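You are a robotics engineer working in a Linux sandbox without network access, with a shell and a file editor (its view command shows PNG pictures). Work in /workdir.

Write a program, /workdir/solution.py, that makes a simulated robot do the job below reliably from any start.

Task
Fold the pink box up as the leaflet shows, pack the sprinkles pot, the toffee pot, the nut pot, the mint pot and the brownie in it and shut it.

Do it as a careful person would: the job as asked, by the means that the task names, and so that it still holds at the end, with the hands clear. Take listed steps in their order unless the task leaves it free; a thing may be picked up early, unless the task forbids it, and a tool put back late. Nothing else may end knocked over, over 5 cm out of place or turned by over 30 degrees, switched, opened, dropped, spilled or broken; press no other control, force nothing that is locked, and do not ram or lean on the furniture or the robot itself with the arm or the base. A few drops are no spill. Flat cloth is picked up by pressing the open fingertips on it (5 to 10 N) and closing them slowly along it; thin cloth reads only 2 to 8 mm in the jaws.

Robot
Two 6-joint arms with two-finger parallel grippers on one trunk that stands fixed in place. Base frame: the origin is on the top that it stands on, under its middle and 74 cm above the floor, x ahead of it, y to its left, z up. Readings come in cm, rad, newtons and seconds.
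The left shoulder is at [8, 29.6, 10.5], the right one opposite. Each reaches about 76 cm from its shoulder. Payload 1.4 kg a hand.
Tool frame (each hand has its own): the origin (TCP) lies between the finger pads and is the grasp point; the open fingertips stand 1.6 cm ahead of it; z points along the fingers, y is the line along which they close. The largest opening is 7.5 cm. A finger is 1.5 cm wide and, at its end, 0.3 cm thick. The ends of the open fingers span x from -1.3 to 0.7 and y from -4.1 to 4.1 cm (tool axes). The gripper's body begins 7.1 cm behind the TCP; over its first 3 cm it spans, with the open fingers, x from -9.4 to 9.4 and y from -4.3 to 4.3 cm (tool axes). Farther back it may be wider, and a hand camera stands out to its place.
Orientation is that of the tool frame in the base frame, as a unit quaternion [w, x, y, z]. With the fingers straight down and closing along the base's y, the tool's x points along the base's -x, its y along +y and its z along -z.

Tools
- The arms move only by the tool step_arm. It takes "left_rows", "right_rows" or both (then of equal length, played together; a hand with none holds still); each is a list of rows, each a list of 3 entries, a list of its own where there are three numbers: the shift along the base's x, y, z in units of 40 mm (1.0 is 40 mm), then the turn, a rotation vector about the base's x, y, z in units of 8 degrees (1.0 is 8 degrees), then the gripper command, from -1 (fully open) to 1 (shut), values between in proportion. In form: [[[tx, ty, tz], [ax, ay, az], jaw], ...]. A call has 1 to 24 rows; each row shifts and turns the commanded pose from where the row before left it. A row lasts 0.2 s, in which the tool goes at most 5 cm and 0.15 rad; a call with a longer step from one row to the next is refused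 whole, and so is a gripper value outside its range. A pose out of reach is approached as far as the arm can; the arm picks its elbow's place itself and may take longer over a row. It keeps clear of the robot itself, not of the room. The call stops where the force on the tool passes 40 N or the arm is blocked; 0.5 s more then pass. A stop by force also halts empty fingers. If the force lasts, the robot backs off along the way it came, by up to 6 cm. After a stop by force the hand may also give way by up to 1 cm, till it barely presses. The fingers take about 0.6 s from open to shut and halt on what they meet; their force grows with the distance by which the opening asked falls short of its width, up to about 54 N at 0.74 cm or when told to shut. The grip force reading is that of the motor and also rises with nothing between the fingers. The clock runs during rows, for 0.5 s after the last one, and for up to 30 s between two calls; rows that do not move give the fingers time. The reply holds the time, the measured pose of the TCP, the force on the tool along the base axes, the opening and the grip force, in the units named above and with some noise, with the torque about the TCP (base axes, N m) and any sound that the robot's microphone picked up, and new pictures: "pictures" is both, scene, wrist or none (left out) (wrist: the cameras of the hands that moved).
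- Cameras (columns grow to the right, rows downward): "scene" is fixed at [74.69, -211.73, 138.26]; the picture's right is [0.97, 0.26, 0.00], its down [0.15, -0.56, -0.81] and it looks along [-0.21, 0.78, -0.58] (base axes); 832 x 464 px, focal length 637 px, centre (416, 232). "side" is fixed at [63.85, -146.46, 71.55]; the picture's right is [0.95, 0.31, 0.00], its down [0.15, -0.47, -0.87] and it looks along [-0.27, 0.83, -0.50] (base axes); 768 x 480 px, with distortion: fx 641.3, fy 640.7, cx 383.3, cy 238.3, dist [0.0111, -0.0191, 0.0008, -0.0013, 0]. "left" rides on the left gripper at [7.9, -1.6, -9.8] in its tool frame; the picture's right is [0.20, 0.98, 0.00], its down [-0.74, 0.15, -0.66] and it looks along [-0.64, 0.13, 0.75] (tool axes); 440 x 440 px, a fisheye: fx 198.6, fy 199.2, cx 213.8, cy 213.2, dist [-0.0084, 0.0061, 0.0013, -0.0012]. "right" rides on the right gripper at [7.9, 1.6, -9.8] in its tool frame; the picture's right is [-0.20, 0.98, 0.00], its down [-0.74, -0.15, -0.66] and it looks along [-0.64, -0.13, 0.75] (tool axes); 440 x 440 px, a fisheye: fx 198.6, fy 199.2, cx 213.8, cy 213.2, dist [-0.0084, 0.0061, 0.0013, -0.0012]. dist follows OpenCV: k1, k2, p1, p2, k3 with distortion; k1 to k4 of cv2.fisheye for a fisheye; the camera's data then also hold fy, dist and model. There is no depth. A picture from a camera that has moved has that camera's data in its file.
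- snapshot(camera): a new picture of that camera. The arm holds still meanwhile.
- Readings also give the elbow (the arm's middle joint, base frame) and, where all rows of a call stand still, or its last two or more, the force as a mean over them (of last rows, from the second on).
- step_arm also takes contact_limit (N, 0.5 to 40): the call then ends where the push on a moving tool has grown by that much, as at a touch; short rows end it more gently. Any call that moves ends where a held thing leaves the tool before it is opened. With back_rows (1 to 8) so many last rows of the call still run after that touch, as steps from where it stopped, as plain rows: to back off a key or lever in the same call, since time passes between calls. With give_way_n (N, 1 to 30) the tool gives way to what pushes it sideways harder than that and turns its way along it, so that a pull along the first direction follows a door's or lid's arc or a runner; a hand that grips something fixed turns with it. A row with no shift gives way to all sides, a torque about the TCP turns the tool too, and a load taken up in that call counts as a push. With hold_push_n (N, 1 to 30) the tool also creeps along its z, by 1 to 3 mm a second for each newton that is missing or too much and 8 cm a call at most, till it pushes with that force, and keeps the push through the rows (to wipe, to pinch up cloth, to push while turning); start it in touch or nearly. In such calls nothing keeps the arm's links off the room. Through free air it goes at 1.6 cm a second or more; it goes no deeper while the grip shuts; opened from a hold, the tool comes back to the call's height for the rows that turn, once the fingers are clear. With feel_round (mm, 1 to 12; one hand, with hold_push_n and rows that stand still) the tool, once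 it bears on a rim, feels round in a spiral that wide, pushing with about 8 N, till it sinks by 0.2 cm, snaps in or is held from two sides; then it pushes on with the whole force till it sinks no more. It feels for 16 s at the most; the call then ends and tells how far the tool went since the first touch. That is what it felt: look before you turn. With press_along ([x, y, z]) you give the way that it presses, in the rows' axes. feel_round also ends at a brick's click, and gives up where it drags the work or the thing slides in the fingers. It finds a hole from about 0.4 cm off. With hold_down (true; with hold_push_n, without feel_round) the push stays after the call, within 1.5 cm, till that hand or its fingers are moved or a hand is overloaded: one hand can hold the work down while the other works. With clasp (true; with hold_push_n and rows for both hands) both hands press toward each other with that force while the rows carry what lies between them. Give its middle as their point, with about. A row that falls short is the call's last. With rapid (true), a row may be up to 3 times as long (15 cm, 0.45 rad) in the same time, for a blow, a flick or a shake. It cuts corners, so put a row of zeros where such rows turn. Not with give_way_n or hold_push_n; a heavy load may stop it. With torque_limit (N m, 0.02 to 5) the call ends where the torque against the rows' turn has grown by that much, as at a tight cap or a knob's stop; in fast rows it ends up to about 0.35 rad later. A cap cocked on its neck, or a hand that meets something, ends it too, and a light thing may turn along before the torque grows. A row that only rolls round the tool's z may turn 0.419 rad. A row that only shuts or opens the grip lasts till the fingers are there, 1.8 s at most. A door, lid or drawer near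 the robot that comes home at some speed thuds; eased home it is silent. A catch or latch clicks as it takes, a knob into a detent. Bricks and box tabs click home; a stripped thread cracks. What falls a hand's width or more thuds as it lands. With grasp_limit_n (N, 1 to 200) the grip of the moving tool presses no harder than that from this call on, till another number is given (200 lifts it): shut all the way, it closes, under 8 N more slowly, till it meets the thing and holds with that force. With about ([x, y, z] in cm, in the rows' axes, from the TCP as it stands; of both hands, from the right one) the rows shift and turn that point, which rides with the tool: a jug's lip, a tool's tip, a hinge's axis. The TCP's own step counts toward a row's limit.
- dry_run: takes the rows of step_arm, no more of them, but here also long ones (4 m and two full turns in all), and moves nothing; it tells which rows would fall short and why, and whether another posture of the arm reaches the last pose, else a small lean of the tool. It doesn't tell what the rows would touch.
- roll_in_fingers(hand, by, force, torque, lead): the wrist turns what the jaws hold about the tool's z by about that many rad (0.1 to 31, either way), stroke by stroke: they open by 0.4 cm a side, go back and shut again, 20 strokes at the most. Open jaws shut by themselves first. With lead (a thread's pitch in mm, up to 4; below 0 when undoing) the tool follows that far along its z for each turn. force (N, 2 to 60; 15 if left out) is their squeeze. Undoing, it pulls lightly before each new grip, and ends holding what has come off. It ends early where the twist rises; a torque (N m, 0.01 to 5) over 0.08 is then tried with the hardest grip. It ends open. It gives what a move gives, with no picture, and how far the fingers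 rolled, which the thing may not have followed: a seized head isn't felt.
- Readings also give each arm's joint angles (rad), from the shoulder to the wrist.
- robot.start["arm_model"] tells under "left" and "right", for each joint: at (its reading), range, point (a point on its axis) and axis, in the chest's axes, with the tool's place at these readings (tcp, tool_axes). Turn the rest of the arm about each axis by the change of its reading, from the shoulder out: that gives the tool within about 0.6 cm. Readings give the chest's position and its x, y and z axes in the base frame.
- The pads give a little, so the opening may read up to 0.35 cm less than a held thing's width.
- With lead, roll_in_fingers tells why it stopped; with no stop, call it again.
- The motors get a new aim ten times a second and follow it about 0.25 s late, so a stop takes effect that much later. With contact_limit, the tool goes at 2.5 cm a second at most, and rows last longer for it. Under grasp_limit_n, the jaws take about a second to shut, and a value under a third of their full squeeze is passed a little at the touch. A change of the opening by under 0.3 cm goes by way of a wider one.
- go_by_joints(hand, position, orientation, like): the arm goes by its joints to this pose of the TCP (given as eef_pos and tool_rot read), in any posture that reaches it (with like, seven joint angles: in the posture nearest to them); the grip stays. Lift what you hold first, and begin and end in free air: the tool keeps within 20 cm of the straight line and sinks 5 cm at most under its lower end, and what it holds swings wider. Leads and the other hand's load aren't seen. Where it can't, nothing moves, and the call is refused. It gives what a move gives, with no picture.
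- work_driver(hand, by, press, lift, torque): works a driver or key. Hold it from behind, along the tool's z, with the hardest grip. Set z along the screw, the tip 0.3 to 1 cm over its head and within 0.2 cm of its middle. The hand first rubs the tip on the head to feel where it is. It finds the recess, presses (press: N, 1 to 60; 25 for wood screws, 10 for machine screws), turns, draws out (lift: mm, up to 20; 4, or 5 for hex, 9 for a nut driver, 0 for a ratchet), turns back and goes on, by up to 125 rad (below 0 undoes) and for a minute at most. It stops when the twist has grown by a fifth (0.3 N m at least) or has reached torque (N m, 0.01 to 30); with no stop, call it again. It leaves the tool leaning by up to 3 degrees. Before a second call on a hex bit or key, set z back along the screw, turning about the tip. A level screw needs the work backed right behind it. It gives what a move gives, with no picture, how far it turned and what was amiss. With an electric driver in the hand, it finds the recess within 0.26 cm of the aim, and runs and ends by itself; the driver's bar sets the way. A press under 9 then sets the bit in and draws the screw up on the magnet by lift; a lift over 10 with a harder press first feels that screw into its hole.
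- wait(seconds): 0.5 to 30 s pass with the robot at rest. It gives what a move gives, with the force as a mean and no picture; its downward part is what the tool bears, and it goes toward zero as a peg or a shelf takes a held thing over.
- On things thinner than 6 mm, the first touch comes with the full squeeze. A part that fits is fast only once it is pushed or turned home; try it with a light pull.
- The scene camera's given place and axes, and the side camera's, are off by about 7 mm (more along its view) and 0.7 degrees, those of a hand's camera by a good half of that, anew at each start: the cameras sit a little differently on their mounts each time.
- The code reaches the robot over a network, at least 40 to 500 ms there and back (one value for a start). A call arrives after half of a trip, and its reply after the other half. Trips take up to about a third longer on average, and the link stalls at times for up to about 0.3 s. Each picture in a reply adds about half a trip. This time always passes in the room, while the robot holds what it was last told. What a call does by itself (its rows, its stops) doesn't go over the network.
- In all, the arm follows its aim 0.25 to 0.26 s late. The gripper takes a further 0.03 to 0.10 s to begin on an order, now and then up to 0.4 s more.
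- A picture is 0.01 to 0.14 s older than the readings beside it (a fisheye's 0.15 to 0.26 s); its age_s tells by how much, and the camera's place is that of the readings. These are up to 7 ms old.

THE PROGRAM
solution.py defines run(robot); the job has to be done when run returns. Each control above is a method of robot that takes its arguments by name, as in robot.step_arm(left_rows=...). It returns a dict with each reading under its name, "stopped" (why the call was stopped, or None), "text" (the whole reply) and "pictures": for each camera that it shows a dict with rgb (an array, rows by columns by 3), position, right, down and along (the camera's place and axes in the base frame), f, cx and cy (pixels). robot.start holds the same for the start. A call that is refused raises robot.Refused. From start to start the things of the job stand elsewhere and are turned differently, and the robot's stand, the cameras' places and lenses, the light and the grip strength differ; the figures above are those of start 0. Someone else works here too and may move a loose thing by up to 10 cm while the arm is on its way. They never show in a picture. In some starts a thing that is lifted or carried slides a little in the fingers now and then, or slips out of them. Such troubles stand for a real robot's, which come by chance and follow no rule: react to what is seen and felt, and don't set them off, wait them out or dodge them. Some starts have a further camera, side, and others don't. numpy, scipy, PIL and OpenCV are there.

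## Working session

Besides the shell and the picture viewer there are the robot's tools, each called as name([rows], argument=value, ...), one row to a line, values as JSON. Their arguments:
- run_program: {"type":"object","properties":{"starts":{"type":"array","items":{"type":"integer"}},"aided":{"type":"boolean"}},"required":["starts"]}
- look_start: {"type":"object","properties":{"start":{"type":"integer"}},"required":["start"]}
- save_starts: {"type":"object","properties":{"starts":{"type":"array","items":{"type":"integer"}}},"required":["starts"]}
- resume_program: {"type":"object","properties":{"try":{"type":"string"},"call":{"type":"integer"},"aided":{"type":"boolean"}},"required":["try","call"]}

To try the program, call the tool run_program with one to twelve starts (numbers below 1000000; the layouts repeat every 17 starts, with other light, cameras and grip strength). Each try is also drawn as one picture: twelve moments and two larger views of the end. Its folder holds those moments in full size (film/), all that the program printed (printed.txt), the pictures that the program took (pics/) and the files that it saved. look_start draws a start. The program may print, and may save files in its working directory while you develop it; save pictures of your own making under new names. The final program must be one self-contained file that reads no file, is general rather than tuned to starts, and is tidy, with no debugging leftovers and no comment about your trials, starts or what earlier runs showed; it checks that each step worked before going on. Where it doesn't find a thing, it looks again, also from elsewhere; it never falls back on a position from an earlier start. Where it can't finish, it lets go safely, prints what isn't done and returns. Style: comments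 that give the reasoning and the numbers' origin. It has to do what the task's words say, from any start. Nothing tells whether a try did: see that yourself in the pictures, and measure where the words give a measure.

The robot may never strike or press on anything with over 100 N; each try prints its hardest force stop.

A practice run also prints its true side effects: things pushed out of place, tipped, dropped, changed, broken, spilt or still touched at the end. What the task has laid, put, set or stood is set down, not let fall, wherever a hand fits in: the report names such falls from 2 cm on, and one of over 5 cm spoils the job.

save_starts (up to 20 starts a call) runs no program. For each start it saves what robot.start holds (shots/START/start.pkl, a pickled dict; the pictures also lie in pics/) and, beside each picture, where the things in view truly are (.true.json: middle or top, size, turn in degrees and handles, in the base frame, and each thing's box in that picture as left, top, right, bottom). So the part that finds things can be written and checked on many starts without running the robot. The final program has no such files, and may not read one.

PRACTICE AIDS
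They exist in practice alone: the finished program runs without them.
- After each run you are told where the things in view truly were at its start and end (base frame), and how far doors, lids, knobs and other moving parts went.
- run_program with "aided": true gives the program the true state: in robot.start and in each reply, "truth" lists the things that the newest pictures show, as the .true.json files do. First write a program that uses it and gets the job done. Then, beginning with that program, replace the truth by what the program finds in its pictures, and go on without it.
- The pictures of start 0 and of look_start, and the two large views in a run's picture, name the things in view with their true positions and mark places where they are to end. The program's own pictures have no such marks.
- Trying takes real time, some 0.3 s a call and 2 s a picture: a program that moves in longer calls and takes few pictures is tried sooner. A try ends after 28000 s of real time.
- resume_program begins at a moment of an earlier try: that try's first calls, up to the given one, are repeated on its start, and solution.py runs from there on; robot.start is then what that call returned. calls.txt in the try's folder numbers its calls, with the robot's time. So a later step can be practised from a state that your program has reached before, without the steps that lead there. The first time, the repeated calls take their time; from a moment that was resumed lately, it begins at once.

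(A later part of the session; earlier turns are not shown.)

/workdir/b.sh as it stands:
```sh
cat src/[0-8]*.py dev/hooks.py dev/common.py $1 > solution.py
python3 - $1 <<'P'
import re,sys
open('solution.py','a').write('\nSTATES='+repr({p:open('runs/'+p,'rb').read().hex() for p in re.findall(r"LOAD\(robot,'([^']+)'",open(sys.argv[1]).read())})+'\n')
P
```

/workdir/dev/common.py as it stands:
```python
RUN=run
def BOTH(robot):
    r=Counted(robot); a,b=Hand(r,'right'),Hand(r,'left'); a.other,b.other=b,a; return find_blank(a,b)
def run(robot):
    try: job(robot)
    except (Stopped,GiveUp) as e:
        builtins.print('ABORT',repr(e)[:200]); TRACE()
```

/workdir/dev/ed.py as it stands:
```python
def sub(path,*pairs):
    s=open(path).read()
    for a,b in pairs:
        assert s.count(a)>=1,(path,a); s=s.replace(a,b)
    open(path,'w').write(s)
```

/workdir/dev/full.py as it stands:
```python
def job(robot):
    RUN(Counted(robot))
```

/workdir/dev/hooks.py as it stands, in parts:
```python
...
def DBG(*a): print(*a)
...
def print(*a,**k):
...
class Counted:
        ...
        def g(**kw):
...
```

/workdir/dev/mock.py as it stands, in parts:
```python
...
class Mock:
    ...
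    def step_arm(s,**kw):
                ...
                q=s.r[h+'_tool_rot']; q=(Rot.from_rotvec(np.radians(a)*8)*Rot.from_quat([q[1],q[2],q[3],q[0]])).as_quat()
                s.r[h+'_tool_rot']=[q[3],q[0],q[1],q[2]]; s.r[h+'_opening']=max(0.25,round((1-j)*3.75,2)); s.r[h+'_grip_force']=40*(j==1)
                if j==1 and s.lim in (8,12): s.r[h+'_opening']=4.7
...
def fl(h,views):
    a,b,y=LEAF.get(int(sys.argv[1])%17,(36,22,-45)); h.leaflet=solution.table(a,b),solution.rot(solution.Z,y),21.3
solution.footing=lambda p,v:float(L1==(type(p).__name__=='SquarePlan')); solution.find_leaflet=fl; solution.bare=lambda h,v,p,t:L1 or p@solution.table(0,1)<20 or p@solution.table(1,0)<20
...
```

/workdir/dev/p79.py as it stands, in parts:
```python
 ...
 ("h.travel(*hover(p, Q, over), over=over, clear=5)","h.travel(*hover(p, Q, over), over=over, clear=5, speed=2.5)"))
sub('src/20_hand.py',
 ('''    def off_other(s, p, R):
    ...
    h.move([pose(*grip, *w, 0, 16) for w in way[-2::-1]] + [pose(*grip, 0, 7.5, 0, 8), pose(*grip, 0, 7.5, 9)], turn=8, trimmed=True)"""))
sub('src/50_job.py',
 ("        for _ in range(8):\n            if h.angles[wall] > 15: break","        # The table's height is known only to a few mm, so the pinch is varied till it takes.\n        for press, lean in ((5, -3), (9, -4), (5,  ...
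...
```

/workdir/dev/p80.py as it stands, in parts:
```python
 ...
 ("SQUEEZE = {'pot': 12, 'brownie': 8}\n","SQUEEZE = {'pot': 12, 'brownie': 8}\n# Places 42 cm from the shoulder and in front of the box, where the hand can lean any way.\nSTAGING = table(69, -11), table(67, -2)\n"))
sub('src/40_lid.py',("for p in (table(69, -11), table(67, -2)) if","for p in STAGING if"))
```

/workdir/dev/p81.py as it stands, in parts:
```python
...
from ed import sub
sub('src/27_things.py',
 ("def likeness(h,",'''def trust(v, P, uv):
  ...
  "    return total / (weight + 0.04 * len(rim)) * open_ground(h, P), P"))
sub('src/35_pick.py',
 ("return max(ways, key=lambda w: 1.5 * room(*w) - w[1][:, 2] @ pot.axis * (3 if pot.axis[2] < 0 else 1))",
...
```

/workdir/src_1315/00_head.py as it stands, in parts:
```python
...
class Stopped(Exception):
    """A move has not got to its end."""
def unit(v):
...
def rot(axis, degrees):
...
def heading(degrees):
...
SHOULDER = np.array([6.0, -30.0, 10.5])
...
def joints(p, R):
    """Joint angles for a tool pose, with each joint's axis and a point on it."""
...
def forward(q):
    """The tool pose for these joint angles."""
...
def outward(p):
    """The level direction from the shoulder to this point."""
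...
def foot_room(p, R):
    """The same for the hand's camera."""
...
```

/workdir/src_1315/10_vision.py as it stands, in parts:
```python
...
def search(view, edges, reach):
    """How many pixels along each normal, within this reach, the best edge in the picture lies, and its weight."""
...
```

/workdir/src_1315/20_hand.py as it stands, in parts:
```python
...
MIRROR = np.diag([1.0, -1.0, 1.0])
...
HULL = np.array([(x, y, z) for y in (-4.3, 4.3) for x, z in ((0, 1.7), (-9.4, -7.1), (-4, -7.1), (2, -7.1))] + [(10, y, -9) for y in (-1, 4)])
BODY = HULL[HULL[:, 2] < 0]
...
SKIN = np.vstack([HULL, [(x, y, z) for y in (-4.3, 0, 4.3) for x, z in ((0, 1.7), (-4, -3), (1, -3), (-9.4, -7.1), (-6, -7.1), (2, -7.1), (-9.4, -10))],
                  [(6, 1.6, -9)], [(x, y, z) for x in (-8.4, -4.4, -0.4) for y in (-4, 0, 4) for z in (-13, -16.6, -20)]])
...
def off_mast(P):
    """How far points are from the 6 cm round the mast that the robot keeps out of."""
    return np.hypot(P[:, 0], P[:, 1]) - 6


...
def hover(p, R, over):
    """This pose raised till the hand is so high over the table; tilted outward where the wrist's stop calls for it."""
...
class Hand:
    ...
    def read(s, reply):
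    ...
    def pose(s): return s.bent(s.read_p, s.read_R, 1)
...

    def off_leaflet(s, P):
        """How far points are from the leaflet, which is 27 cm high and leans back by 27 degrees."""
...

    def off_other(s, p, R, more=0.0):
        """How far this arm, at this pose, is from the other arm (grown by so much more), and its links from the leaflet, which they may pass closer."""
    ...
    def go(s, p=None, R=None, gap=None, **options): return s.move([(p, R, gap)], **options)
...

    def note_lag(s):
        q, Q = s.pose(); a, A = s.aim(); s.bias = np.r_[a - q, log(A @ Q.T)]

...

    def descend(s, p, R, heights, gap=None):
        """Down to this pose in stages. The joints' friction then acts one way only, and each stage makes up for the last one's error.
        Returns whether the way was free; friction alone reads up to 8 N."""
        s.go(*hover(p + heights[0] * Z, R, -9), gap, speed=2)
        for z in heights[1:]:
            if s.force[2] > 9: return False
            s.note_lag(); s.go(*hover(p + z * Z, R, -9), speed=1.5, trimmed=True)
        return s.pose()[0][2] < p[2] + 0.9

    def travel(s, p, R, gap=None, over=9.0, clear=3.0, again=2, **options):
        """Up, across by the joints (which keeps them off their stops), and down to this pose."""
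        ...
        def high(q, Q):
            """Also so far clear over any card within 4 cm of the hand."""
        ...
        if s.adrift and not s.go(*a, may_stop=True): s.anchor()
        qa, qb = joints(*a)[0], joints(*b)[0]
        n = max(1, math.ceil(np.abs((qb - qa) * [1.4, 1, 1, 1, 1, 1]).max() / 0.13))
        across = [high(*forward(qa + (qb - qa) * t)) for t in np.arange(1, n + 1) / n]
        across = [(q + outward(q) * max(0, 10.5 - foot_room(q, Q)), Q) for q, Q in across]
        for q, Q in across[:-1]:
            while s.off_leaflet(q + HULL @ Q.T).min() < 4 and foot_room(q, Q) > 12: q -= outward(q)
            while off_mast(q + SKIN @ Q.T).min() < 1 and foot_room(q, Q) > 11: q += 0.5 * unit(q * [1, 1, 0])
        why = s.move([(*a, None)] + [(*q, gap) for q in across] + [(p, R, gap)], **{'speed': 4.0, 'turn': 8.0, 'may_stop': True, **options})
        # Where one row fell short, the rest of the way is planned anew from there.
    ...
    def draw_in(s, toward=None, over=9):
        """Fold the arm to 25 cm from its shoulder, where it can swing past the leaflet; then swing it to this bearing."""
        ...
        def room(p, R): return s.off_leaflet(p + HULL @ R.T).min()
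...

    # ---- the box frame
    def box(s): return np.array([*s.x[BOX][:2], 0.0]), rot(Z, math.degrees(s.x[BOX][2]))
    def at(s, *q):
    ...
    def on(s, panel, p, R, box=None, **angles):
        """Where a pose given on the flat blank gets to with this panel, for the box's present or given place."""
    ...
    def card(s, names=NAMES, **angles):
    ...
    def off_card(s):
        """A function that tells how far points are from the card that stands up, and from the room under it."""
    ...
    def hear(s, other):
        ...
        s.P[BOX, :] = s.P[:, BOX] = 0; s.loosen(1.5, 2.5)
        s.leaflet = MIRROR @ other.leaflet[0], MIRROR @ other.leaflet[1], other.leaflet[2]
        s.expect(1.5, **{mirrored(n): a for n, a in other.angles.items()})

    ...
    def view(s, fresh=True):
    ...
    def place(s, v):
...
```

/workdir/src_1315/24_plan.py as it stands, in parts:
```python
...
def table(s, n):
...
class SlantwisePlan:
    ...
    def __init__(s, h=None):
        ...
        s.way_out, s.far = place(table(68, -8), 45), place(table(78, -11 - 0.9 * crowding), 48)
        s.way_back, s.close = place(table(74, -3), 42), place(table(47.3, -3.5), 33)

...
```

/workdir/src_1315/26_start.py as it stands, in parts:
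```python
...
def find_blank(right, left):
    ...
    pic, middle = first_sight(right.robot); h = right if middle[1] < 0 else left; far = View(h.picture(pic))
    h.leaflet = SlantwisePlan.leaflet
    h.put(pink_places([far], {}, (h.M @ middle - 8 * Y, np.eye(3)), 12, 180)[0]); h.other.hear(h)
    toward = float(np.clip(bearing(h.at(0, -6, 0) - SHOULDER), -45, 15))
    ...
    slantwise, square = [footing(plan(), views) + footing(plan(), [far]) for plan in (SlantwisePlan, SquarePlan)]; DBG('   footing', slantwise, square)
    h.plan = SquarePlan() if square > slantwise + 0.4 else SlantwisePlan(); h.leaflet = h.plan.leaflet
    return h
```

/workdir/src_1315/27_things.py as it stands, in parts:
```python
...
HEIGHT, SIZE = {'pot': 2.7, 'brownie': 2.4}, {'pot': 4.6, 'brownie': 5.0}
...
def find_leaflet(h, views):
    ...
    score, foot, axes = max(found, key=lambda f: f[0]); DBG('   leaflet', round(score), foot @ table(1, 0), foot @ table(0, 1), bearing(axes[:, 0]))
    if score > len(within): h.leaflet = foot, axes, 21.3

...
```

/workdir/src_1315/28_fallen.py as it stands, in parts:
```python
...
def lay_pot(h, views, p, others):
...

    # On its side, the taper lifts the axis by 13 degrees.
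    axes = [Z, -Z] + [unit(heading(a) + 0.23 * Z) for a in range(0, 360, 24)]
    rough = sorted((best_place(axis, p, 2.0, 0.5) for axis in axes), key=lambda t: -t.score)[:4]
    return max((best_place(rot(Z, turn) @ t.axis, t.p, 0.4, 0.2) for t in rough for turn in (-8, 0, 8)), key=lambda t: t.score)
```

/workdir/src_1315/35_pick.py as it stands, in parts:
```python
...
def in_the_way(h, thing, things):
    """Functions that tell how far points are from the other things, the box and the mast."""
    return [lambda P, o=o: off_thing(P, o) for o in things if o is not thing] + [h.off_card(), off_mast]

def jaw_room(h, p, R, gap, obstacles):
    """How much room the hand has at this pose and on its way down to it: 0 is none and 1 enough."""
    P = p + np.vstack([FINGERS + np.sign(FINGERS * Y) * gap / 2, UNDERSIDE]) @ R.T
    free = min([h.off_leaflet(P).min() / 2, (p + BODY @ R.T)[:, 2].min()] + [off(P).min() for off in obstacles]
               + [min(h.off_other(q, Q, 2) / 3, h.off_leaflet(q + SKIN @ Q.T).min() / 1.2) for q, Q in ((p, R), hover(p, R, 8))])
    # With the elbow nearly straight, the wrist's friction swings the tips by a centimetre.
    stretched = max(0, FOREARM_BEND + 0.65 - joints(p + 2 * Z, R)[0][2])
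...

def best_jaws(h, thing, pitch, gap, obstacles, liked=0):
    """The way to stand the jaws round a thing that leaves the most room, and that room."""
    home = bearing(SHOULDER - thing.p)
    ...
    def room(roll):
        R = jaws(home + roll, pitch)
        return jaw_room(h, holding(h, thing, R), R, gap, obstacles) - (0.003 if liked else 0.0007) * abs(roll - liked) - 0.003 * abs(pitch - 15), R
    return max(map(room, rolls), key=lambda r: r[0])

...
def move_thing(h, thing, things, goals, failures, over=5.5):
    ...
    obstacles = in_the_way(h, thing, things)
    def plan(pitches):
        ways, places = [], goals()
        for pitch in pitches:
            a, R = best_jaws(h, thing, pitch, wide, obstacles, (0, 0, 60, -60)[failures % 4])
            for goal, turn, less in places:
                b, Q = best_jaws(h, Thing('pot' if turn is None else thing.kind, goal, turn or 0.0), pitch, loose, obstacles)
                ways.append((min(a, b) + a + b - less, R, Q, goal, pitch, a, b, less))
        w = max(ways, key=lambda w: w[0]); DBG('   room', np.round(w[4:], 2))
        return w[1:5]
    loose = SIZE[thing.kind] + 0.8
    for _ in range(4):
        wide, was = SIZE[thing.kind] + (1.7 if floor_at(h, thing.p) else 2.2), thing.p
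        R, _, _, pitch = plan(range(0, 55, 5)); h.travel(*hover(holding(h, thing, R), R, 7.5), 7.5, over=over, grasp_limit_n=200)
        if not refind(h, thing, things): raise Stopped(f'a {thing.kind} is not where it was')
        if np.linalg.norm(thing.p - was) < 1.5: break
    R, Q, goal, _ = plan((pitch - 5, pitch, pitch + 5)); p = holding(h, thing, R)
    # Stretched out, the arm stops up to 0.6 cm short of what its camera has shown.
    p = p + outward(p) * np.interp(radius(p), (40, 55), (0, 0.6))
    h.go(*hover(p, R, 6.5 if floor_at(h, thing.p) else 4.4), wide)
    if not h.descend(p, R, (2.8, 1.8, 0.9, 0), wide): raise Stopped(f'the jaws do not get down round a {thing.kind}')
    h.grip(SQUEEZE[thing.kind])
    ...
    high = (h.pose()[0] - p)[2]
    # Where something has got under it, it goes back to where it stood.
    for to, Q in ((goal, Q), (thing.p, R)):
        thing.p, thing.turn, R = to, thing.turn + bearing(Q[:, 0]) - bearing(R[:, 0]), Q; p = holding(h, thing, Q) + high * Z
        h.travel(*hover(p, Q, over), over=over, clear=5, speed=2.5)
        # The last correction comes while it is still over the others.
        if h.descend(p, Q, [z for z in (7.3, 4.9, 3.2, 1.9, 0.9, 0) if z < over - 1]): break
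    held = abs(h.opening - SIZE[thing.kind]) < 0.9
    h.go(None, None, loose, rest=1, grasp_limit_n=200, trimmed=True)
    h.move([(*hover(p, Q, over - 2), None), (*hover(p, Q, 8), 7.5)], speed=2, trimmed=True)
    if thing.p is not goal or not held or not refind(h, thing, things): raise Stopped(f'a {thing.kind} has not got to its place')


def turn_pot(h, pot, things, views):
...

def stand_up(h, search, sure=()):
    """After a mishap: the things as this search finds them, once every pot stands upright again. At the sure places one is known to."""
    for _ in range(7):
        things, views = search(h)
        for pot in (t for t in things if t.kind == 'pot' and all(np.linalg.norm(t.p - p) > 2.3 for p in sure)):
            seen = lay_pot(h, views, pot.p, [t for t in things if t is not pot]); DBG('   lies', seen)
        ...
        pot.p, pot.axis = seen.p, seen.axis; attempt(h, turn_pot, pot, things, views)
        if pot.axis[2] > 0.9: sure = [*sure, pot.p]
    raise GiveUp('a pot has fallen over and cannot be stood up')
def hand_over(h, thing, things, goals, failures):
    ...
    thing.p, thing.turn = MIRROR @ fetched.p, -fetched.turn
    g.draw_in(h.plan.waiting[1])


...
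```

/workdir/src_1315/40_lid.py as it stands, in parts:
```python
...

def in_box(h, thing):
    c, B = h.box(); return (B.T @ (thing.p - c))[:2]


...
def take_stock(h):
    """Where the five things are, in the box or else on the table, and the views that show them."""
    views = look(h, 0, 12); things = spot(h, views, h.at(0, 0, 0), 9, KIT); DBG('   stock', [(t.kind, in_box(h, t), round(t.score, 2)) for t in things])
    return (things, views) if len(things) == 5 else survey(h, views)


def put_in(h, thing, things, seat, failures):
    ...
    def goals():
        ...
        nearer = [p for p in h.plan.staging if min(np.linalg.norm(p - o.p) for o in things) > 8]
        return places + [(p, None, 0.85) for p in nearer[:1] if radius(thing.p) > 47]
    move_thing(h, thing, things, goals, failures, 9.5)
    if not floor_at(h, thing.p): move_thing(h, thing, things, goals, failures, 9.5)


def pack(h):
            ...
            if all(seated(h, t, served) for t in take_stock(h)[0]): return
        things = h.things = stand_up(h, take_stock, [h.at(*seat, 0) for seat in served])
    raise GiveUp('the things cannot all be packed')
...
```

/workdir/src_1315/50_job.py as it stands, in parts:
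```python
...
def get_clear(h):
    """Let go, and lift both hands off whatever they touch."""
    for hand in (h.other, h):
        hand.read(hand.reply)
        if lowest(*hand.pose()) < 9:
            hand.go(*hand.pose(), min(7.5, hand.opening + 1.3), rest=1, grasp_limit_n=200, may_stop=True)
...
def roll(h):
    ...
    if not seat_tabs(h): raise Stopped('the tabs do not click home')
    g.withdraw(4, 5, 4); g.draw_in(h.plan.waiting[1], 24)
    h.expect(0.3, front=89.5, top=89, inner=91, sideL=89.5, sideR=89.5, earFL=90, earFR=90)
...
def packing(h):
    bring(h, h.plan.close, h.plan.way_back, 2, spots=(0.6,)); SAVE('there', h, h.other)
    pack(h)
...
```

```bash
cd /workdir && cat > /tmp/e.py <<'E'
import sys; sys.path.insert(0,'dev')
from ed import sub
sub('src/20_hand.py',
('''    """How far points are from the 6 cm round the mast that the robot keeps out of."""
    return np.hypot(P[:, 0], P[:, 1]) - 6
''','''    """How far points are from the 5.5 cm round the mast that the robot keeps out of."""
    return np.hypot(P[:, 0], P[:, 1]) - 5.5


def off_foot(P):
    """How far points are from the plate that the arm stands on."""
    return (np.abs(P - SHOULDER * [1, 1, 0]) - [6, 11.5, 4.5]).max(1)
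'''),
('''        qa, qb = joints(*a)[0], joints(*b)[0]
        n = max(1, math.ceil(np.abs((qb - qa) * [1.4, 1, 1, 1, 1, 1]).max() / 0.13))
        across = [high(*forward(qa + (qb - qa) * t)) for t in np.arange(1, n + 1) / n]
        across = [(q + outward(q) * max(0, 10.5 - foot_room(q, Q)), Q) for q, Q in across]
        for q, Q in across[:-1]:
            while s.off_leaflet(q + HULL @ Q.T).min() < 4 and foot_room(q, Q) > 12: q -= outward(q)
            while off_mast(q + SKIN @ Q.T).min() < 1 and foot_room(q, Q) > 11: q += 0.5 * unit(q * [1, 1, 0])
''','''        corners, across = [joints(*a)[0], joints(*b)[0]], []
        # Next to the mast, from 1.25 rad on, the arm only swings: there is no room for the hand to turn.
        corners[1:1] = [np.r_[min(q[0], 1.25), q[1:]] for q in corners if np.abs(corners[1] - corners[0]).max() > 0.4]
        for qa, qb in zip(corners, corners[1:]):
            n = math.ceil(np.abs((qb - qa) * [1.4, 1, 1, 1, 1, 1]).max() / 0.13)
            across += [high(*forward(qa + (qb - qa) * k / n)) for k in range(1, n + 1)]
        across = [(q + outward(q) * max(0, 10.5 - foot_room(q, Q)), Q) for q, Q in across]
        for q, Q in across[:-1]:
            while s.off_leaflet(q + HULL @ Q.T).min() < 4 and foot_room(q, Q) > 12: q -= outward(q)
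        across = [high(*pose) for pose in across]
'''),
('''        s.leaflet = MIRROR @ other.leaflet[0], MIRROR @ other.leaflet[1], other.leaflet[2]
''',''),
('''    def off_leaflet(s, P):''','''    def note_leaflet(s, foot, axes, half):
        s.leaflet, s.other.leaflet = (foot, axes, half), (MIRROR @ foot, MIRROR @ axes, half)

    def off_leaflet(s, P):'''),
('''    def note_lag(s):''','''    def holds(s):
        """Whether the jaws are shut on one of the things to pack, which are held more lightly than the card."""
        return s.gap == 0 and 3.5 < s.opening < 6 and s.squeeze < 25

    def note_lag(s):'''),
('''    # ---- the box frame''','''    def make_way(s):
        """Wait higher up than the other arm's wrist ever gets."""
        s.draw_in(s.other.plan.waiting[1], 24); s.draw_in(over=42)

    # ---- the box frame'''))
sub('src/27_things.py',('h.leaflet = foot, axes, 21.3','h.note_leaflet(foot, axes, 21.3)'))
sub('src/26_start.py',('    h.leaflet = SlantwisePlan.leaflet\n','    h.note_leaflet(*SlantwisePlan.leaflet)\n'),('h.leaflet = h.plan.leaflet','h.note_leaflet(*h.plan.leaflet)'))
sub('src/24_plan.py',('place(table(74, -3), 42)','place(table(67, -4), 40)'))
sub('src/28_fallen.py',('''    # On its side, the taper lifts the axis by 13 degrees.
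    axes = [Z, -Z] + [unit(heading(a) + 0.23 * Z) for a in range(0, 360, 24)]
''','''    # On its side, the taper lifts the axis by 13 degrees, and less than 0.88 of a level rim is to be seen.
    axes = [Z, -Z] + ([] if spot(h, views, p, 1.5, {'pot': 1}, 0.89) else [unit(heading(a) + 0.23 * Z) for a in range(0, 360, 24)])
'''))
sub('src/35_pick.py',
('''"""Functions that tell how far points are from the other things, the box and the mast."""''','''"""Functions that tell how far points are from the other things, the box and the robot."""'''),
('[h.off_card(), off_mast]','[h.off_card(), off_mast, off_foot]'),
('''    P = p + np.vstack([FINGERS + np.sign(FINGERS * Y) * gap / 2, UNDERSIDE]) @ R.T
''','''    # Nothing else may get between the jaws either.
    P = p + np.vstack([FINGERS + np.sign(FINGERS * Y) * gap / 2, np.linspace(-Y, Y, 9) * gap / 2, UNDERSIDE]) @ R.T
'''),
('''def best_jaws(h, thing, pitch, gap, obstacles, liked=0):
    """The way to stand the jaws round a thing that leaves the most room, and that room."""''','''def best_jaws(h, thing, pitch, gap, obstacles, liked=None):
    """The most room that the jaws can have round a thing, and their axes and roll for it. A roll near the liked one counts more."""'''),
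('''        return jaw_room(h, holding(h, thing, R), R, gap, obstacles) - (0.003 if liked else 0.0007) * abs(roll - liked) - 0.003 * abs(pitch - 15), R
''','''        awkward = 0.003 * abs(pitch - 15) + (0.0007 * abs(roll) if liked is None else 0.003 * abs(roll - liked))
        return jaw_room(h, holding(h, thing, R), R, gap, obstacles) - awkward, R, roll
'''),
('''    def plan(pitches):
        ways, places = [], goals()
        for pitch in pitches:
            a, R = best_jaws(h, thing, pitch, wide, obstacles, (0, 0, 60, -60)[failures % 4])
            for goal, turn, less in places:
                b, Q = best_jaws(h, Thing('pot' if turn is None else thing.kind, goal, turn or 0.0), pitch, loose, obstacles)
                ways.append((min(a, b) + a + b - less, R, Q, goal, pitch, a, b, less))
        w = max(ways, key=lambda w: w[0]); DBG('   room', np.round(w[4:], 2))
        return w[1:5]
    loose = SIZE[thing.kind] + 0.8
''','''    def plan(pitches, liked):
        ways, places = [], goals()
        for pitch in pitches:
            here, R, roll = best_jaws(h, thing, pitch, wide, obstacles, liked)
            for goal, turn, less in places:
                there, Q, _ = best_jaws(h, Thing('pot' if turn is None else thing.kind, goal, turn or 0.0), pitch, loose, obstacles)
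                # What is lacking of half the room counts three times.
                ways.append((sum(room + 2 * min(room, 0.5) for room in (here, there)) - less, R, Q, goal, pitch, roll)); ROOM(ways, here, there, less)
        ROOM(ways)
        return max(ways, key=lambda w: w[0])[1:]
    loose, roll = SIZE[thing.kind] + 0.8, (None, None, 60, -60)[failures % 4]
'''),
('''        R, _, _, pitch = plan(range(0, 55, 5)); h.travel''','''        R, _, _, pitch, roll = plan(range(0, 55, 5), roll); h.travel'''),
('''R, Q, goal, _ = plan((pitch - 5, pitch, pitch + 5)); p''','''R, Q, goal, *_ = plan((pitch - 5, pitch, pitch + 5), roll); p'''),
('''    h.go(*hover(p, R, 6.5 if floor_at(h, thing.p) else 4.4), wide)
''','''    h.travel(*hover(p, R, 6.5 if floor_at(h, thing.p) else 4.4), wide, over=4.4, clear=1.2)
'''),
('''    # Where something has got under it, it goes back to where it stood.
''','''    # Where the way is barred or something has got under it, it goes back to where it stood.
'''),
('''        h.travel(*hover(p, Q, over), over=over, clear=5, speed=2.5)
        # The last correction comes while it is still over the others.
        if h.descend(p, Q, [z for z in (7.3, 4.9, 3.2, 1.9, 0.9, 0) if z < over - 1]): break
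    held = abs(h.opening - SIZE[thing.kind]) < 0.9
''','''        try:
            h.travel(*hover(p, Q, over), over=over, clear=5, speed=2.5)
        except Stopped:
            if to is goal and h.holds(): continue
            raise
        # The last correction comes while it is still over the others.
        if h.descend(p, Q, [z for z in (7.3, 4.9, 3.2, 1.9, 0.9, 0) if z < over - 1]): break
    held = h.holds()
'''),
('''def stand_up(h, search, sure=()):
    """After a mishap: the things as this search finds them, once every pot stands upright again. At the sure places one is known to."""
    for _ in range(7):
        things, views = search(h)
        for pot in (t for t in things if t.kind == 'pot' and all(np.linalg.norm(t.p - p) > 2.3 for p in sure)):''','''def stand_up(h, search, seats=()):
    """After a mishap: the things as this search finds them, once every pot stands upright again. On these seats in the box they are known to."""
    sure = []
    for _ in range(7):
        things, views = search(h); places = sure + [h.at(*seat, 0) for seat in seats]
        for pot in (t for t in things if t.kind == 'pot' and all(np.linalg.norm(t.p - p) > 2.3 for p in places)):'''),
('sure = [*sure, pot.p]','sure.append(pot.p)'),
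('    g.draw_in(h.plan.waiting[1])\n','    g.make_way()\n'))
sub('src/40_lid.py',
('''    views = look(h, 0, 12); things''','''    views = look(h, 0, 12)
    if not stands(h, h.plan.close, 4): bring(h, h.plan.close, y=2, spots=BETWEEN_POTS); views = look(h, 0, 12)
    things'''),
('''

def in_box(''','''# Where a side wall can be gripped when the box is full.
BETWEEN_POTS = (0.4,)


def in_box('''),
('''(p, None, 0.85) for p''','''(p, None, 0.5) for p'''),
('''    if not floor_at(h, thing.p): move_thing(h, thing, things, goals, failures, 9.5)
''','''    if not floor_at(h, thing.p): move_thing(h, thing, things, goals, failures, 9.5)
    if not locate(h, [h.view(fresh=False)], (0.5, 1), 0.85) or not stands(h, h.plan.close, 4): raise Stopped('the box has been moved')
'''),
('''stand_up(h, take_stock, [h.at(*seat, 0) for seat in served])''','''stand_up(h, take_stock, served)'''))
sub('src/50_job.py',
('''    """Let go, and lift both hands off whatever they touch."""
    for hand in (h.other, h):
        hand.read(hand.reply)
''','''    """Set down what is held, let go, and lift both hands off whatever they touch."""
    for hand in (h.other, h):
        if hand.holds():
            p, R = hand.pose(); heights = np.linspace(max(0, p[2] - 2.4), 0, 7); hand.descend(p - heights[0] * Z, R, heights, may_stop=True)
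'''),
('g.draw_in(h.plan.waiting[1], 24)','g.make_way()'),
('spots=(0.6,))','spots=BETWEEN_POTS)'))
sub('src/20_hand.py',('''    def descend(s, p, R, heights, gap=None):''','''    def descend(s, p, R, heights, gap=None, **options):'''),
('''R, -9), gap, speed=2)
''','''R, -9), gap, speed=2, **options)
'''),('''speed=1.5, trimmed=True)
        return s.pose()''','''speed=1.5, trimmed=True, **options)
        return s.pose()'''))
E
python3 /tmp/e.py; cat >> dev/hooks.py <<'E'
ROOMS={}
def ROOM(ways,*a):
    if a: ROOMS[len(ways)-1]=a
    else: k=max(range(len(ways)),key=lambda k:ways[k][0]); print('   room',np.round([*ways[k][4:],*ROOMS[k]],2))
E
sh b.sh dev/full.py; (python3 dev/mock.py 1 > /tmp/m1.txt 2>&1 &  python3 dev/mock.py 9 > /tmp/m9.txt 2>&1; wait); grep -v "^plan" /tmp/m1.txt | cut -c1-200; grep -v "^plan" /tmp/m9.txt | cut -c1-200
```

```text
   spots 154
   room [15.   20.    0.99  0.99  0.  ]
   room [15.   20.    1.    0.99  0.  ]
FAILED Stopped('a pot has not got to its place') ['move_thing:1687']
   room [15.    0.    1.    0.99  0.  ]
   room [15.    0.    1.    0.99  0.  ]
FAILED Stopped('a pot has not got to its place') ['move_thing:1687']
   room [15.   60.    1.    0.99  0.  ]
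   room [15.   60.    1.    0.99  0.  ]
FAILED Stopped('a pot has not got to its place') ['move_thing:1687']
   room [ 15.   -94.64   0.9    1.     0.  ]
   room [ 15.   -94.64   1.     1.     0.  ]
FAILED Stopped('a brownie has not got to its place') ['move_thing:1687']
   room [15.   80.    0.88  1.    0.  ]
   !! mast [26. 25. 25. 25. 25. 24. 23. 23. 22. 20. 19. 17. 15. 14. 12. 11. 10. 10. 10. 10. 10. 10.  9.  7.  6.  6.  6.  7.  7.  8.  8.] [-9.4 -4.3 -7.1] [ 1.13 -5.55 19.27] right move_thing:1663
   room [15.   80.    0.93  1.    0.  ]
   !! mast [ 7.  8.  7.  7.  6.  6.  6.  7.  9. 10. 10. 11. 11. 11. 11. 11. 11. 11. 11. 12. 12. 13. 14. 15. 15. 16. 17. 18. 18. 19. 19. 19.] [-9.4 -4.3 -7.1] [ 1.13 -5.53 17.26] right move_thing:1678
FAILED Stopped('a pot has not got to its place') ['hand_over:1742', 'move_thing:1687']
   !! other arm 2.7 row 8 of 10 left overhead:946 [16.79 -0.35 15.11] [ 1.22 -0.09  1.82  0.95  1.57 -0.  ]
=== saved park at call 194
   !! other arm 2.7 row 0 of 11 left side_walls:1953 [16.79 -0.36 15.11] [ 1.22 -0.09  1.83  0.95  1.57 -0.  ]
   !! low -3.03 pinch_ear:1267
=== saved side_walls at call 271
=== saved ears at call 329
   !! margin -0.02 row 12 of 13 carry:1364 [-1.25  0.78  1.11  1.55  1.36  0.21] [ 0.38  0.29  0.19  0.09 -0.02] [ 21.05 -61.56   6.16]
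=== saved roll at call 354
=== saved front_wall at call 467
=== saved far at call 497
=== saved lid_edges at call 680
=== saved there at call 692
   room [15.  0.  1.  1.  0.]
   room [15.  0.  1.  1.  0.]
FAILED Stopped('a brownie has not got to its place') ['put_in:1839', 'move_thing:1687']
   room [15.    1.03  1.    1.    0.  ]
   room [15.    1.03  1.    1.    0.  ]
FAILED Stopped('a brownie has not got to its place') ['put_in:1839', 'move_thing:1687']
   room [15.   91.03  0.91  1.    0.  ]
   room [15.   91.03  1.    1.    0.  ]
FAILED Stopped('a brownie has not got to its place') ['put_in:1839', 'move_thing:1687']
   room [ 15.   -88.97   0.91   1.     0.  ]
   room [ 15.   -88.97   1.     1.     0.  ]
FAILED Stopped('a brownie has not got to its place') ['put_in:1839', 'move_thing:1687']
   room [15.    1.03  1.    1.    0.  ]
   room [15.    1.03  1.    1.    0.  ]
FAILED Stopped('a brownie has not got to its place') ['put_in:1839', 'move_thing:1687']
   room [15.    1.03  1.    1.    0.  ]
   room [15.    1.03  1.    1.    0.  ]
FAILED Stopped('a brownie has not got to its place') ['put_in:1839', 'move_thing:1687']
Giving up, since the things cannot all be packed. Not done: packing the pots and the brownie, shutting the lid.
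FAILED GiveUp('the things cannot all be packed') ['<genexpr>:2058', 'attempt:1928', 'packing:2043', 'pack:1861']
mock done
   spots 107
   room [ 45.   -80.     0.85   0.87   0.  ]
   !! mast [12. 11. 11. 10.  8.  7.  6.  6.  6.  7.  8.  8.  8.  8.  8.  8.  7.  8.  5.  5.] [ -0.4  -4.  -20. ] [ 5.34  0.23 24.06] right move_thing:1663
   room [ 45.   -80.     0.91   0.87   0.  ]
   !! mast [5. 5. 5.] [ -0.4  -4.  -20. ] [ 5.34  0.22 24.06] right move_thing:1669
   !! mast [5.] [ -0.4  -4.  -20. ] [ 5.36  0.35 20.54] right move_thing:1670
   !! mast [5.] [ -0.4  -4.  -20. ] [ 5.37  0.38 19.53] right move_thing:1670
   !! mast [5.] [ -0.4  -4.  -20. ] [ 5.37  0.4  18.62] right move_thing:1670
   !! mast [5.] [ -0.4  -4.  -20. ] [ 5.38  0.43 17.71] right move_thing:1670
   !! mast [5.] [ -0.4  -4.  -20. ] [ 5.37  0.41 17.7 ] right grip:642
   !! mast [ 5.  5.  7.  8.  7.  7.  8.  8.  8.  7.  7.  7.  8.  9.  9.  9.  9. 10. 10.] [ -0.4  -4.  -20. ] [ 5.35  0.27 22.07] right move_thing:1678
FAILED Stopped('a pot has not got to its place') ['move_thing:1687']
   room [25.    0.    0.97  0.92  0.  ]
   room [25.    0.    0.97  0.92  0.  ]
FAILED Stopped('a pot has not got to its place') ['move_thing:1687']
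   room [30.   60.    0.96  0.93  0.  ]
   room [30.   60.    0.96  0.93  0.  ]
FAILED Stopped('a pot has not got to its place') ['move_thing:1687']
   room [ 30.   -50.     0.92   0.82   0.  ]
   room [ 30.   -50.     0.96   0.82   0.  ]
FAILED Stopped('a pot has not got to its place') ['move_thing:1687']
=== saved park at call 152
   !! low -2.84 pinch_ear:1267
=== saved side_walls at call 228
   !! other arm 2.6 row 0 of 7 left call_helper:1373 [ 30.03 -24.15  22.03] [ 0.18 -0.37  1.79  1.16  1.52  0.18]
   !! leaflet -2.6 0 [0.   4.04 1.7 ] 8 36 21 of 7 left call_helper:1373
=== saved ears at call 287
   !! margin -0.03 row 12 of 13 carry:1364 [-0.83  0.79  1.1   1.57  1.38  0.16] [ 0.37  0.27  0.18  0.07 -0.03] [ 32.04 -52.97   6.15]
=== saved roll at call 311
   !! leaflet 0.9 5 [ 2.  -4.3 -7.1] 23 17 7 of 8 left stand:1474
=== saved front_wall at call 424
=== saved far at call 453
=== saved lid_edges at call 636
=== saved there at call 648
   room [45.   -2.43  0.85  0.89  0.5 ]
   room [45.   -2.43  0.85  0.89  0.5 ]
FAILED Stopped('a brownie has not got to its place') ['put_in:1839', 'move_thing:1687']
   room [15.   30.    0.98  1.    0.  ]
   room [15. 30.  1.  1.  0.]
FAILED Stopped('a brownie has not got to its place') ['put_in:1839', 'move_thing:1687']
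   room [15.   91.03  0.91  1.    0.  ]
   room [15.   91.03  1.    1.    0.  ]
FAILED Stopped('a brownie has not got to its place') ['put_in:1839', 'move_thing:1687']
   room [ 15.   -88.97   0.91   1.     0.  ]
   room [ 15.   -88.97   1.     1.     0.  ]
FAILED Stopped('a brownie has not got to its place') ['put_in:1839', 'move_thing:1687']
   room [15.    1.03  1.    1.    0.  ]
   room [15.    1.03  1.    1.    0.  ]
FAILED Stopped('a brownie has not got to its place') ['put_in:1839', 'move_thing:1687']
   room [15.    1.03  1.    1.    0.  ]
   room [15.    1.03  1.    1.    0.  ]
FAILED Stopped('a brownie has not got to its place') ['put_in:1839', 'move_thing:1687']
Giving up, since the things cannot all be packed. Not done: packing the pots and the brownie, shutting the lid.
FAILED GiveUp('the things cannot all be packed') ['<genexpr>:2058', 'attempt:1928', 'packing:2043', 'pack:1861']
mock done
```

```bash
cd /workdir && cat > /tmp/e.py <<'E'
import sys; sys.path.insert(0,'dev')
from ed import sub
sub('dev/mock.py',("=40*(j==1)","=min(40,s.lim)*(j==1)"),("h.leaflet=solution.table(a,b),solution.rot(solution.Z,y),21.3","h.note_leaflet(solution.table(a,b),solution.rot(solution.Z,y),21.3)"))
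sub('src/35_pick.py',('[h.off_card(), off_mast, off_foot]','[h.off_card(), off_foot]'),("the box and the robot.","the box and the arm's foot."),
('''    free = min([h.off_leaflet(P).min() / 2, (p + BODY @ R.T)[:, 2].min()] + [off(P).min() for off in obstacles]
               + [min(h.off_other(q, Q, 2) / 3, h.off_leaflet(q + SKIN @ Q.T).min() / 1.2) for q, Q in ((p, R), hover(p, R, 8))])
''','''    free = min([h.off_leaflet(P).min() / 2, (p + BODY @ R.T)[:, 2].min()] + [off(P).min() for off in obstacles])
    for q, Q in ((p, R), hover(p, R, 9)):
        skin = q + SKIN @ Q.T; free = min(free, h.off_other(q, Q, 3) / 3, h.off_leaflet(skin).min() / 1.2, off_mast(skin).min())
'''))
E
python3 /tmp/e.py; sh b.sh dev/full.py; (python3 dev/mock.py 1 > /tmp/m1.txt 2>&1 &  python3 dev/mock.py 9 > /tmp/m9.txt 2>&1; wait); grep -v "^plan" /tmp/m1.txt | cut -c1-200; grep -v "^plan" /tmp/m9.txt | cut -c1-200
```

```text
   spots 154
   room [15.   20.    0.99  0.99  0.  ]
   room [15.   20.    1.    0.99  0.  ]
   room [15.    0.    1.    0.99  0.  ]
   room [15.    0.    1.    0.99  0.  ]
   room [15.    0.    1.    0.99  0.  ]
   room [15.    0.    1.    0.99  0.  ]
   room [15.   85.36  0.94  1.    0.  ]
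   room [15.   85.36  1.    1.    0.  ]
   room [15.   80.    0.88  1.    0.  ]
   !! mast [26. 25. 25. 25. 25. 24. 23. 23. 22. 20. 19. 17. 15. 14. 12. 11. 10. 10. 10. 10. 10. 10.  9.  7.  6.  6.  6.  7.  7.  8.  8.] [-9.4 -4.3 -7.1] [ 1.13 -5.55 19.27] right move_thing:1664
   room [15.   80.    0.93  1.    0.  ]
   !! mast [ 7.  8.  7.  7.  6.  6.  6.  7.  9. 10. 10. 11. 11. 11. 11. 11. 11. 11. 11. 12. 12. 13. 14. 15. 15. 16. 17. 18. 18. 19. 19. 19.] [-9.4 -4.3 -7.1] [ 1.13 -5.53 17.26] right move_thing:1679
=== saved park at call 121
   !! low -3.03 pinch_ear:1267
=== saved side_walls at call 198
=== saved ears at call 256
   !! margin -0.02 row 12 of 13 carry:1364 [-1.25  0.78  1.11  1.55  1.36  0.21] [ 0.38  0.29  0.19  0.09 -0.02] [ 21.05 -61.56   6.16]
=== saved roll at call 281
=== saved front_wall at call 394
=== saved far at call 424
=== saved lid_edges at call 607
=== saved there at call 619
   room [15.  0.  1.  1.  0.]
   room [15.  0.  1.  1.  0.]
   room [ 0.   30.    0.91  0.77  0.  ]
   room [ 0.   30.    0.93  0.77  0.  ]
   room [ 0.   20.    0.94  0.7   0.  ]
   room [ 0.   20.    0.96  0.7   0.  ]
   room [5.   0.   0.97 0.69 0.  ]
   room [5.   0.   0.97 0.69 0.  ]
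   room [30.    0.    0.96  0.77  0.  ]
   room [30.    0.    0.96  0.77  0.  ]
=== saved packing at call 721
   !! other arm 2.7 row 2 of 3 right shut:1897 [32.32 32.54 14.56] [1.13 0.8  1.17 0.06 1.66 1.62]
   !! other arm 2.6 row 1 of 2 right shut:1897 [32.58 32.95 13.96] [1.13 0.84 1.09 0.13 1.65 1.62]
   !! other arm 2.6 row 0 of 2 right shut:1897 [32.7  33.12 13.63] [1.13 0.86 1.05 0.17 1.65 1.62]
   !! other arm 2.7 row 0 of 2 right shut:1897 [32.91 33.46 12.97] [1.13 0.9  0.97 0.24 1.65 1.63]
   !! other arm 2.8 row 0 of 2 right shut:1897 [33.09 33.74 12.27] [1.12 0.95 0.89 0.31 1.65 1.63]
=== saved shut_lid at call 775
Done: the box is folded, packed and shut.
mock done
   spots 107
   room [ 40.   -90.     0.86   0.84   0.  ]
   !! mast [12. 11. 11.  9.  8.  7.  5.  5.  5.  6.  7.  7.  7.  8. 10.  9.  8.  8.  8.  7.  7.] [10.  4. -9.] [ 4.98 -0.96 16.76] right move_thing:1664
   room [ 40.   -90.     0.92   0.84   0.  ]
   room [30.    0.    0.96  0.86  0.  ]
   room [30.    0.    0.96  0.86  0.  ]
   room [30.    0.    0.96  0.93  0.  ]
   room [30.    0.    0.96  0.93  0.  ]
   room [30.    0.    0.96  0.82  0.  ]
   room [30.    0.    0.96  0.82  0.  ]
=== saved park at call 96
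   !! low -2.84 pinch_ear:1267
=== saved side_walls at call 171
=== saved ears at call 230
   !! margin -0.03 row 12 of 13 carry:1364 [-0.83  0.79  1.1   1.57  1.38  0.16] [ 0.37  0.27  0.18  0.07 -0.03] [ 32.04 -52.97   6.15]
=== saved roll at call 254
   !! leaflet 0.4 5 [ 2.  -4.3 -7.1] 23 17 7 of 8 left stand:1474
   !! leaflet 1.3 0 [ 2.  -4.3 -7.1] 23 17 7 of 6 left stand:1474
=== saved front_wall at call 367
=== saved far at call 396
=== saved lid_edges at call 579
=== saved there at call 591
   room [45.   -2.43  0.85  0.89  0.5 ]
   room [45.   -2.43  0.85  0.89  0.5 ]
   room [15.   30.    0.98  1.    0.  ]
   room [15. 30.  1.  1.  0.]
   room [ 0.   40.    0.77  0.77  0.  ]
   room [ 0.   40.    0.79  0.77  0.  ]
   room [0.   0.   0.96 0.7  0.  ]
   room [0.   0.   0.96 0.7  0.  ]
   room [30.   10.    0.76  0.68  0.  ]
   room [30.   10.    0.76  0.68  0.  ]
   room [30.    0.    0.93  0.77  0.  ]
   room [30.    0.    0.93  0.77  0.  ]
=== saved packing at call 707
   !! other arm 2.7 row 2 of 3 left shut:1897 [32.32 32.54 14.56] [1.13 0.8  1.17 0.06 1.66 1.62]
   !! other arm 2.6 row 1 of 2 left shut:1897 [32.58 32.95 13.96] [1.13 0.84 1.09 0.13 1.65 1.62]
   !! other arm 2.6 row 0 of 2 left shut:1897 [32.7  33.12 13.63] [1.13 0.86 1.05 0.17 1.65 1.62]
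   !! other arm 2.7 row 0 of 2 left shut:1897 [32.91 33.46 12.97] [1.13 0.9  0.97 0.24 1.65 1.63]
   !! other arm 2.8 row 0 of 2 left shut:1897 [33.09 33.74 12.27] [1.12 0.95 0.89 0.31 1.65 1.63]
=== saved shut_lid at call 761
Done: the box is folded, packed and shut.
mock done
```

```bash
cd /workdir && cat > /tmp/e.py <<'E'
import sys; sys.path.insert(0,'dev')
from ed import sub
sub('src/20_hand.py',("q -= outward(q)\n","q -= outward(q)\n            while off_mast(q + SKIN @ Q.T).min() < 0.5 and foot_room(q, Q) > 12: q += 0.5 * unit(q * [1, 1, 0])\n"))
E
python3 /tmp/e.py; grep -n "FAILED\|SEARCHED" runs/081_start{96,101,106}/log.txt | cut -c1-250; grep -n -m1 -B14 -A10 "FAILED" runs/081_start96/log.txt | cut -c1-260
```

```text
runs/081_start96/log.txt:217:FAILED Stopped('stopped in row 15 (right hand): the force on the tool passed its limit at 44 N (the readings are from after the stop); the commanded pose is now the measured one') ['fold_side:1321', 'move:627']
203-#200r fold_side:1321  t=375 box[-9.55 -2.8   5.14] err[-0.85  0.3   0.47] r[ 0.5  2.9 -1.1] F[-0.  2. 12.] o=0.22/0.00 g=34.7  
204-#201r fold_side:1322  t=376 box[-9.03 -2.91  4.85] err[-0.32  0.21  0.17] r[ 0.6  0.9 -0.3] F[0. 1. 2.] o=3.04/3.00 g=0.3  
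205-#202r fold_side:1323  t=377 box[-9.39 -2.28  9.77] err[-0.31 -0.6   0.07] r[-0.8  0.7 -0.3] F[ 1.  0. -2.] o=3.04/3.00 g=0.1  
206-#203r work:1907       t=380 box[ 0.05 -2.09 11.14] err[ 0.05 -0.06  0.14] r[-0.1 -0.3 -0.3] F[-2.  2. -1.] o=7.51/7.50 g=0.1  
207-#206r work:1907       t=390 box[-0.1  -1.88 11.16] err[-0.09  0.15  0.15] r[ 0.  -0.2  0.8] F[ 0. -1.  1.] o=7.51/7.50 g=0.0  
208-#207    fit r 179/193+196/267 217/265+255/277 A=1.8 box[ 28.2 -40.2] 65.0 sideL=78~0.5 earFL=1~0.7 earBL=-4~1.0 | T: BOX[26.6,-40.7,0.2] 64 tilt0 earFR=19 sideL=75 sideR=25
209-plan fold_side:1313 0 0.13
210-#208r fold_side:1318  t=396 box[14.29 -1.7   6.14] err[-0.25  0.15  0.31] r[-0.4  0.2 -0.2] F[-2.  3.  0.] o=3.99/4.00 g=0.1  
211-#209r fold_side:1318  t=396 box[13.63 -1.8   5.37] err[-0.22  0.31  0.22] r[ 0.5  0.3 -0.2] F[ 2. -0.  1.] o=3.99/4.00 g=0.1  
212-#210r fold_side:1318  t=398 box[13.88 -2.12  5.14] err[-0.18  0.29  0.2 ] r[ 0.5  0.2 -0.4] F[ 1. -1.  1.] o=3.99/4.00 g=0.0  
213-#211r fold_side:1319  t=399 box[11.91 -2.86  2.93] err[-0.11  0.34  0.05] r[ 0.7 -0.  -0.2] F[ 2. -1.  0.] o=3.99/4.00 g=0.1  
214-#212r fold_side:1320  t=401 box[11.72 -2.99  3.81] err[-0.49  0.1   0.57] r[0.8 1.6 0.5] F[-1.  1.  3.] o=0.27/0.00 g=45.3  
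215-#213r fold_side:1321  t=405 box[ 6.43 -2.77  5.77] err[0. 0. 0.] r[0. 0. 0.] F[0. 1. 8.] o=0.29/0.00 g=33.0 stopped in row 15 (right hand): the force on the tool passed its limit at 44 N (the readings are from after th 
216-fold_side was stopped: stopped in row 15 (right hand): the force on the tool passed its limit at 44 N (the readings are from after the stop); the commanded pose is now the measured one
217:FAILED Stopped('stopped in row 15 (right hand): the force on the tool passed its limit at 44 N (the readings are from after the stop); the commanded pose is now the measured one') ['fold_side:1321', 'move:627']
218-#214    peek BOX[26.1,-41.8,0.2] 64 tilt0 earFL=2 earFR=19 front=-2 sideL=75 sideR=101
219-#215r get_clear:1887  t=407 box[ 6.21 -2.52  5.86] err[-0.22  0.28  0.07] r[ 0.5  0.8 -0.3] F[-1. -0. -0.] o=1.64/1.59 g=0.0  
220-#216r get_clear:1889  t=409 box[ 5.53 -1.72 15.6 ] err[ 0.02  0.05 -0.07] r[ 0.2  0.2 -1. ] F[ 1.  1. -1.] o=1.64/1.59 g=0.1  
221-#217r work:1907       t=410 box[ 5.43 -1.31 15.59] err[-0.09  0.44 -0.02] r[ 0.7  0.4 -0.2] F[-0. -2.  1.] o=1.64/1.59 g=0.0  
222-#218r anchor:586      t=411 box[ 5.44 -1.51 15.55] err[-0.09  0.24 -0.06] r[ 0.6  0.4 -0.5] F[-0. -2.  1.] o=1.64/1.59 g=0.0  
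223-#219r work:1907       t=415 box[ 0.15 -2.16 11.11] err[ 0.15 -0.13  0.11] r[-0.8 -0.5  0.7] F[ 0. -0.  2.] o=7.5/7.50 g=0.1  
224-#222r work:1907       t=425 box[ 0.16 -2.05 10.89] err[ 0.15 -0.01 -0.11] r[-0.1 -0.1 -0.5] F[0. 0. 1.] o=7.5/7.50 g=0.2  
225-#223    fit r 144/172+253/340 164/188+174/218 A=1.8 box[ 25.9 -43.6] 61.3 sideR=52~0.8 earFR=21~0.9 earBR=-0~0.7 | T: BOX[24.2,-44.0,0.2] 60 tilt0 earFL=2 earFR=19 sideL=75 sideR=51
226-plan fold_side:1313 0 0.13
227-   !! margin 0.01 row 15 of 17 fold_side:1318 [0.23 0.36 1.65 1.52 2.38 0.8 ] [0.07 0.05 0.04 0.03 0.01 0.11] [ 32.78 -33.88  11.99]
```

```bash
cd /workdir && sh b.sh dev/full.py; (python3 dev/mock.py 2 > /tmp/m1.txt 2>&1 &  python3 dev/mock.py 10 > /tmp/m9.txt 2>&1; wait); grep -v "^plan\|room" /tmp/m1.txt | cut -c1-200; grep -v "^plan\|room" /tmp/m9.txt | cut -c1-200; cp -r src src_1345
```

```text
   spots 107
=== saved park at call 92
   !! low -2.84 pinch_ear:1268
=== saved side_walls at call 167
=== saved ears at call 226
   !! margin -0.02 row 12 of 13 carry:1365 [-0.8   0.78  1.1   1.56  1.37  0.19] [ 0.38  0.28  0.18  0.08 -0.02] [ 32.98 -52.04   6.16]
=== saved roll at call 250
=== saved front_wall at call 363
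=== saved far at call 392
=== saved lid_edges at call 574
=== saved there at call 586
=== saved packing at call 719
   !! other arm 2.7 row 2 of 3 left shut:1898 [32.32 32.54 14.56] [1.13 0.8  1.17 0.06 1.66 1.62]
   !! other arm 2.6 row 1 of 2 left shut:1898 [32.58 32.95 13.96] [1.13 0.84 1.09 0.13 1.65 1.62]
   !! other arm 2.6 row 0 of 2 left shut:1898 [32.7  33.12 13.63] [1.13 0.86 1.05 0.17 1.65 1.62]
   !! other arm 2.7 row 0 of 2 left shut:1898 [32.91 33.46 12.97] [1.13 0.9  0.97 0.24 1.65 1.63]
   !! other arm 2.8 row 0 of 2 left shut:1898 [33.09 33.74 12.27] [1.12 0.95 0.89 0.31 1.65 1.63]
=== saved shut_lid at call 773
Done: the box is folded, packed and shut.
mock done
   spots 102
   !! margin -0.0 row 4 of 26 move_thing:1665 [1.33 0.01 1.92 1.39 2.14 2.06] [ 0.07  0.07  0.05  0.02 -0.    0.13  0.25  0.3 ] [17.66 -6.87 10.48]
=== saved park at call 95
   !! low -2.86 pinch_ear:1268
=== saved side_walls at call 170
=== saved ears at call 229
   !! margin -0.04 row 12 of 13 carry:1365 [-0.87  0.8   1.08  1.58  1.4   0.12] [ 0.36  0.26  0.16  0.06 -0.04] [ 30.76 -54.24   6.16]
=== saved roll at call 253
   !! leaflet -0.7 5 [ 2.  -4.3 -7.1] 23 17 7 of 8 left stand:1475
   !! leaflet 0.2 0 [ 2.  -4.3 -7.1] 23 17 7 of 6 left stand:1475
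=== saved front_wall at call 366
=== saved far at call 395
=== saved lid_edges at call 576
=== saved there at call 588
   !! leaflet 1.4 19 [ 2.  -4.3 -7.1] 17 21 20 of 21 right move_thing:1665
   !! leaflet 1.4 2 [ 2.  -4.3 -7.1] 17 21 17 of 31 right move_thing:1680
=== saved packing at call 704
   !! other arm 2.7 row 2 of 3 left shut:1898 [32.32 32.54 14.56] [1.13 0.8  1.17 0.06 1.66 1.62]
   !! other arm 2.6 row 1 of 2 left shut:1898 [32.58 32.95 13.96] [1.13 0.84 1.09 0.13 1.65 1.62]
   !! other arm 2.6 row 0 of 2 left shut:1898 [32.7  33.12 13.63] [1.13 0.86 1.05 0.17 1.65 1.62]
   !! other arm 2.7 row 0 of 2 left shut:1898 [32.91 33.46 12.97] [1.13 0.9  0.97 0.24 1.65 1.63]
   !! other arm 2.8 row 0 of 2 left shut:1898 [33.09 33.74 12.27] [1.12 0.95 0.89 0.31 1.65 1.63]
=== saved shut_lid at call 758
Done: the box is folded, packed and shut.
mock done
```

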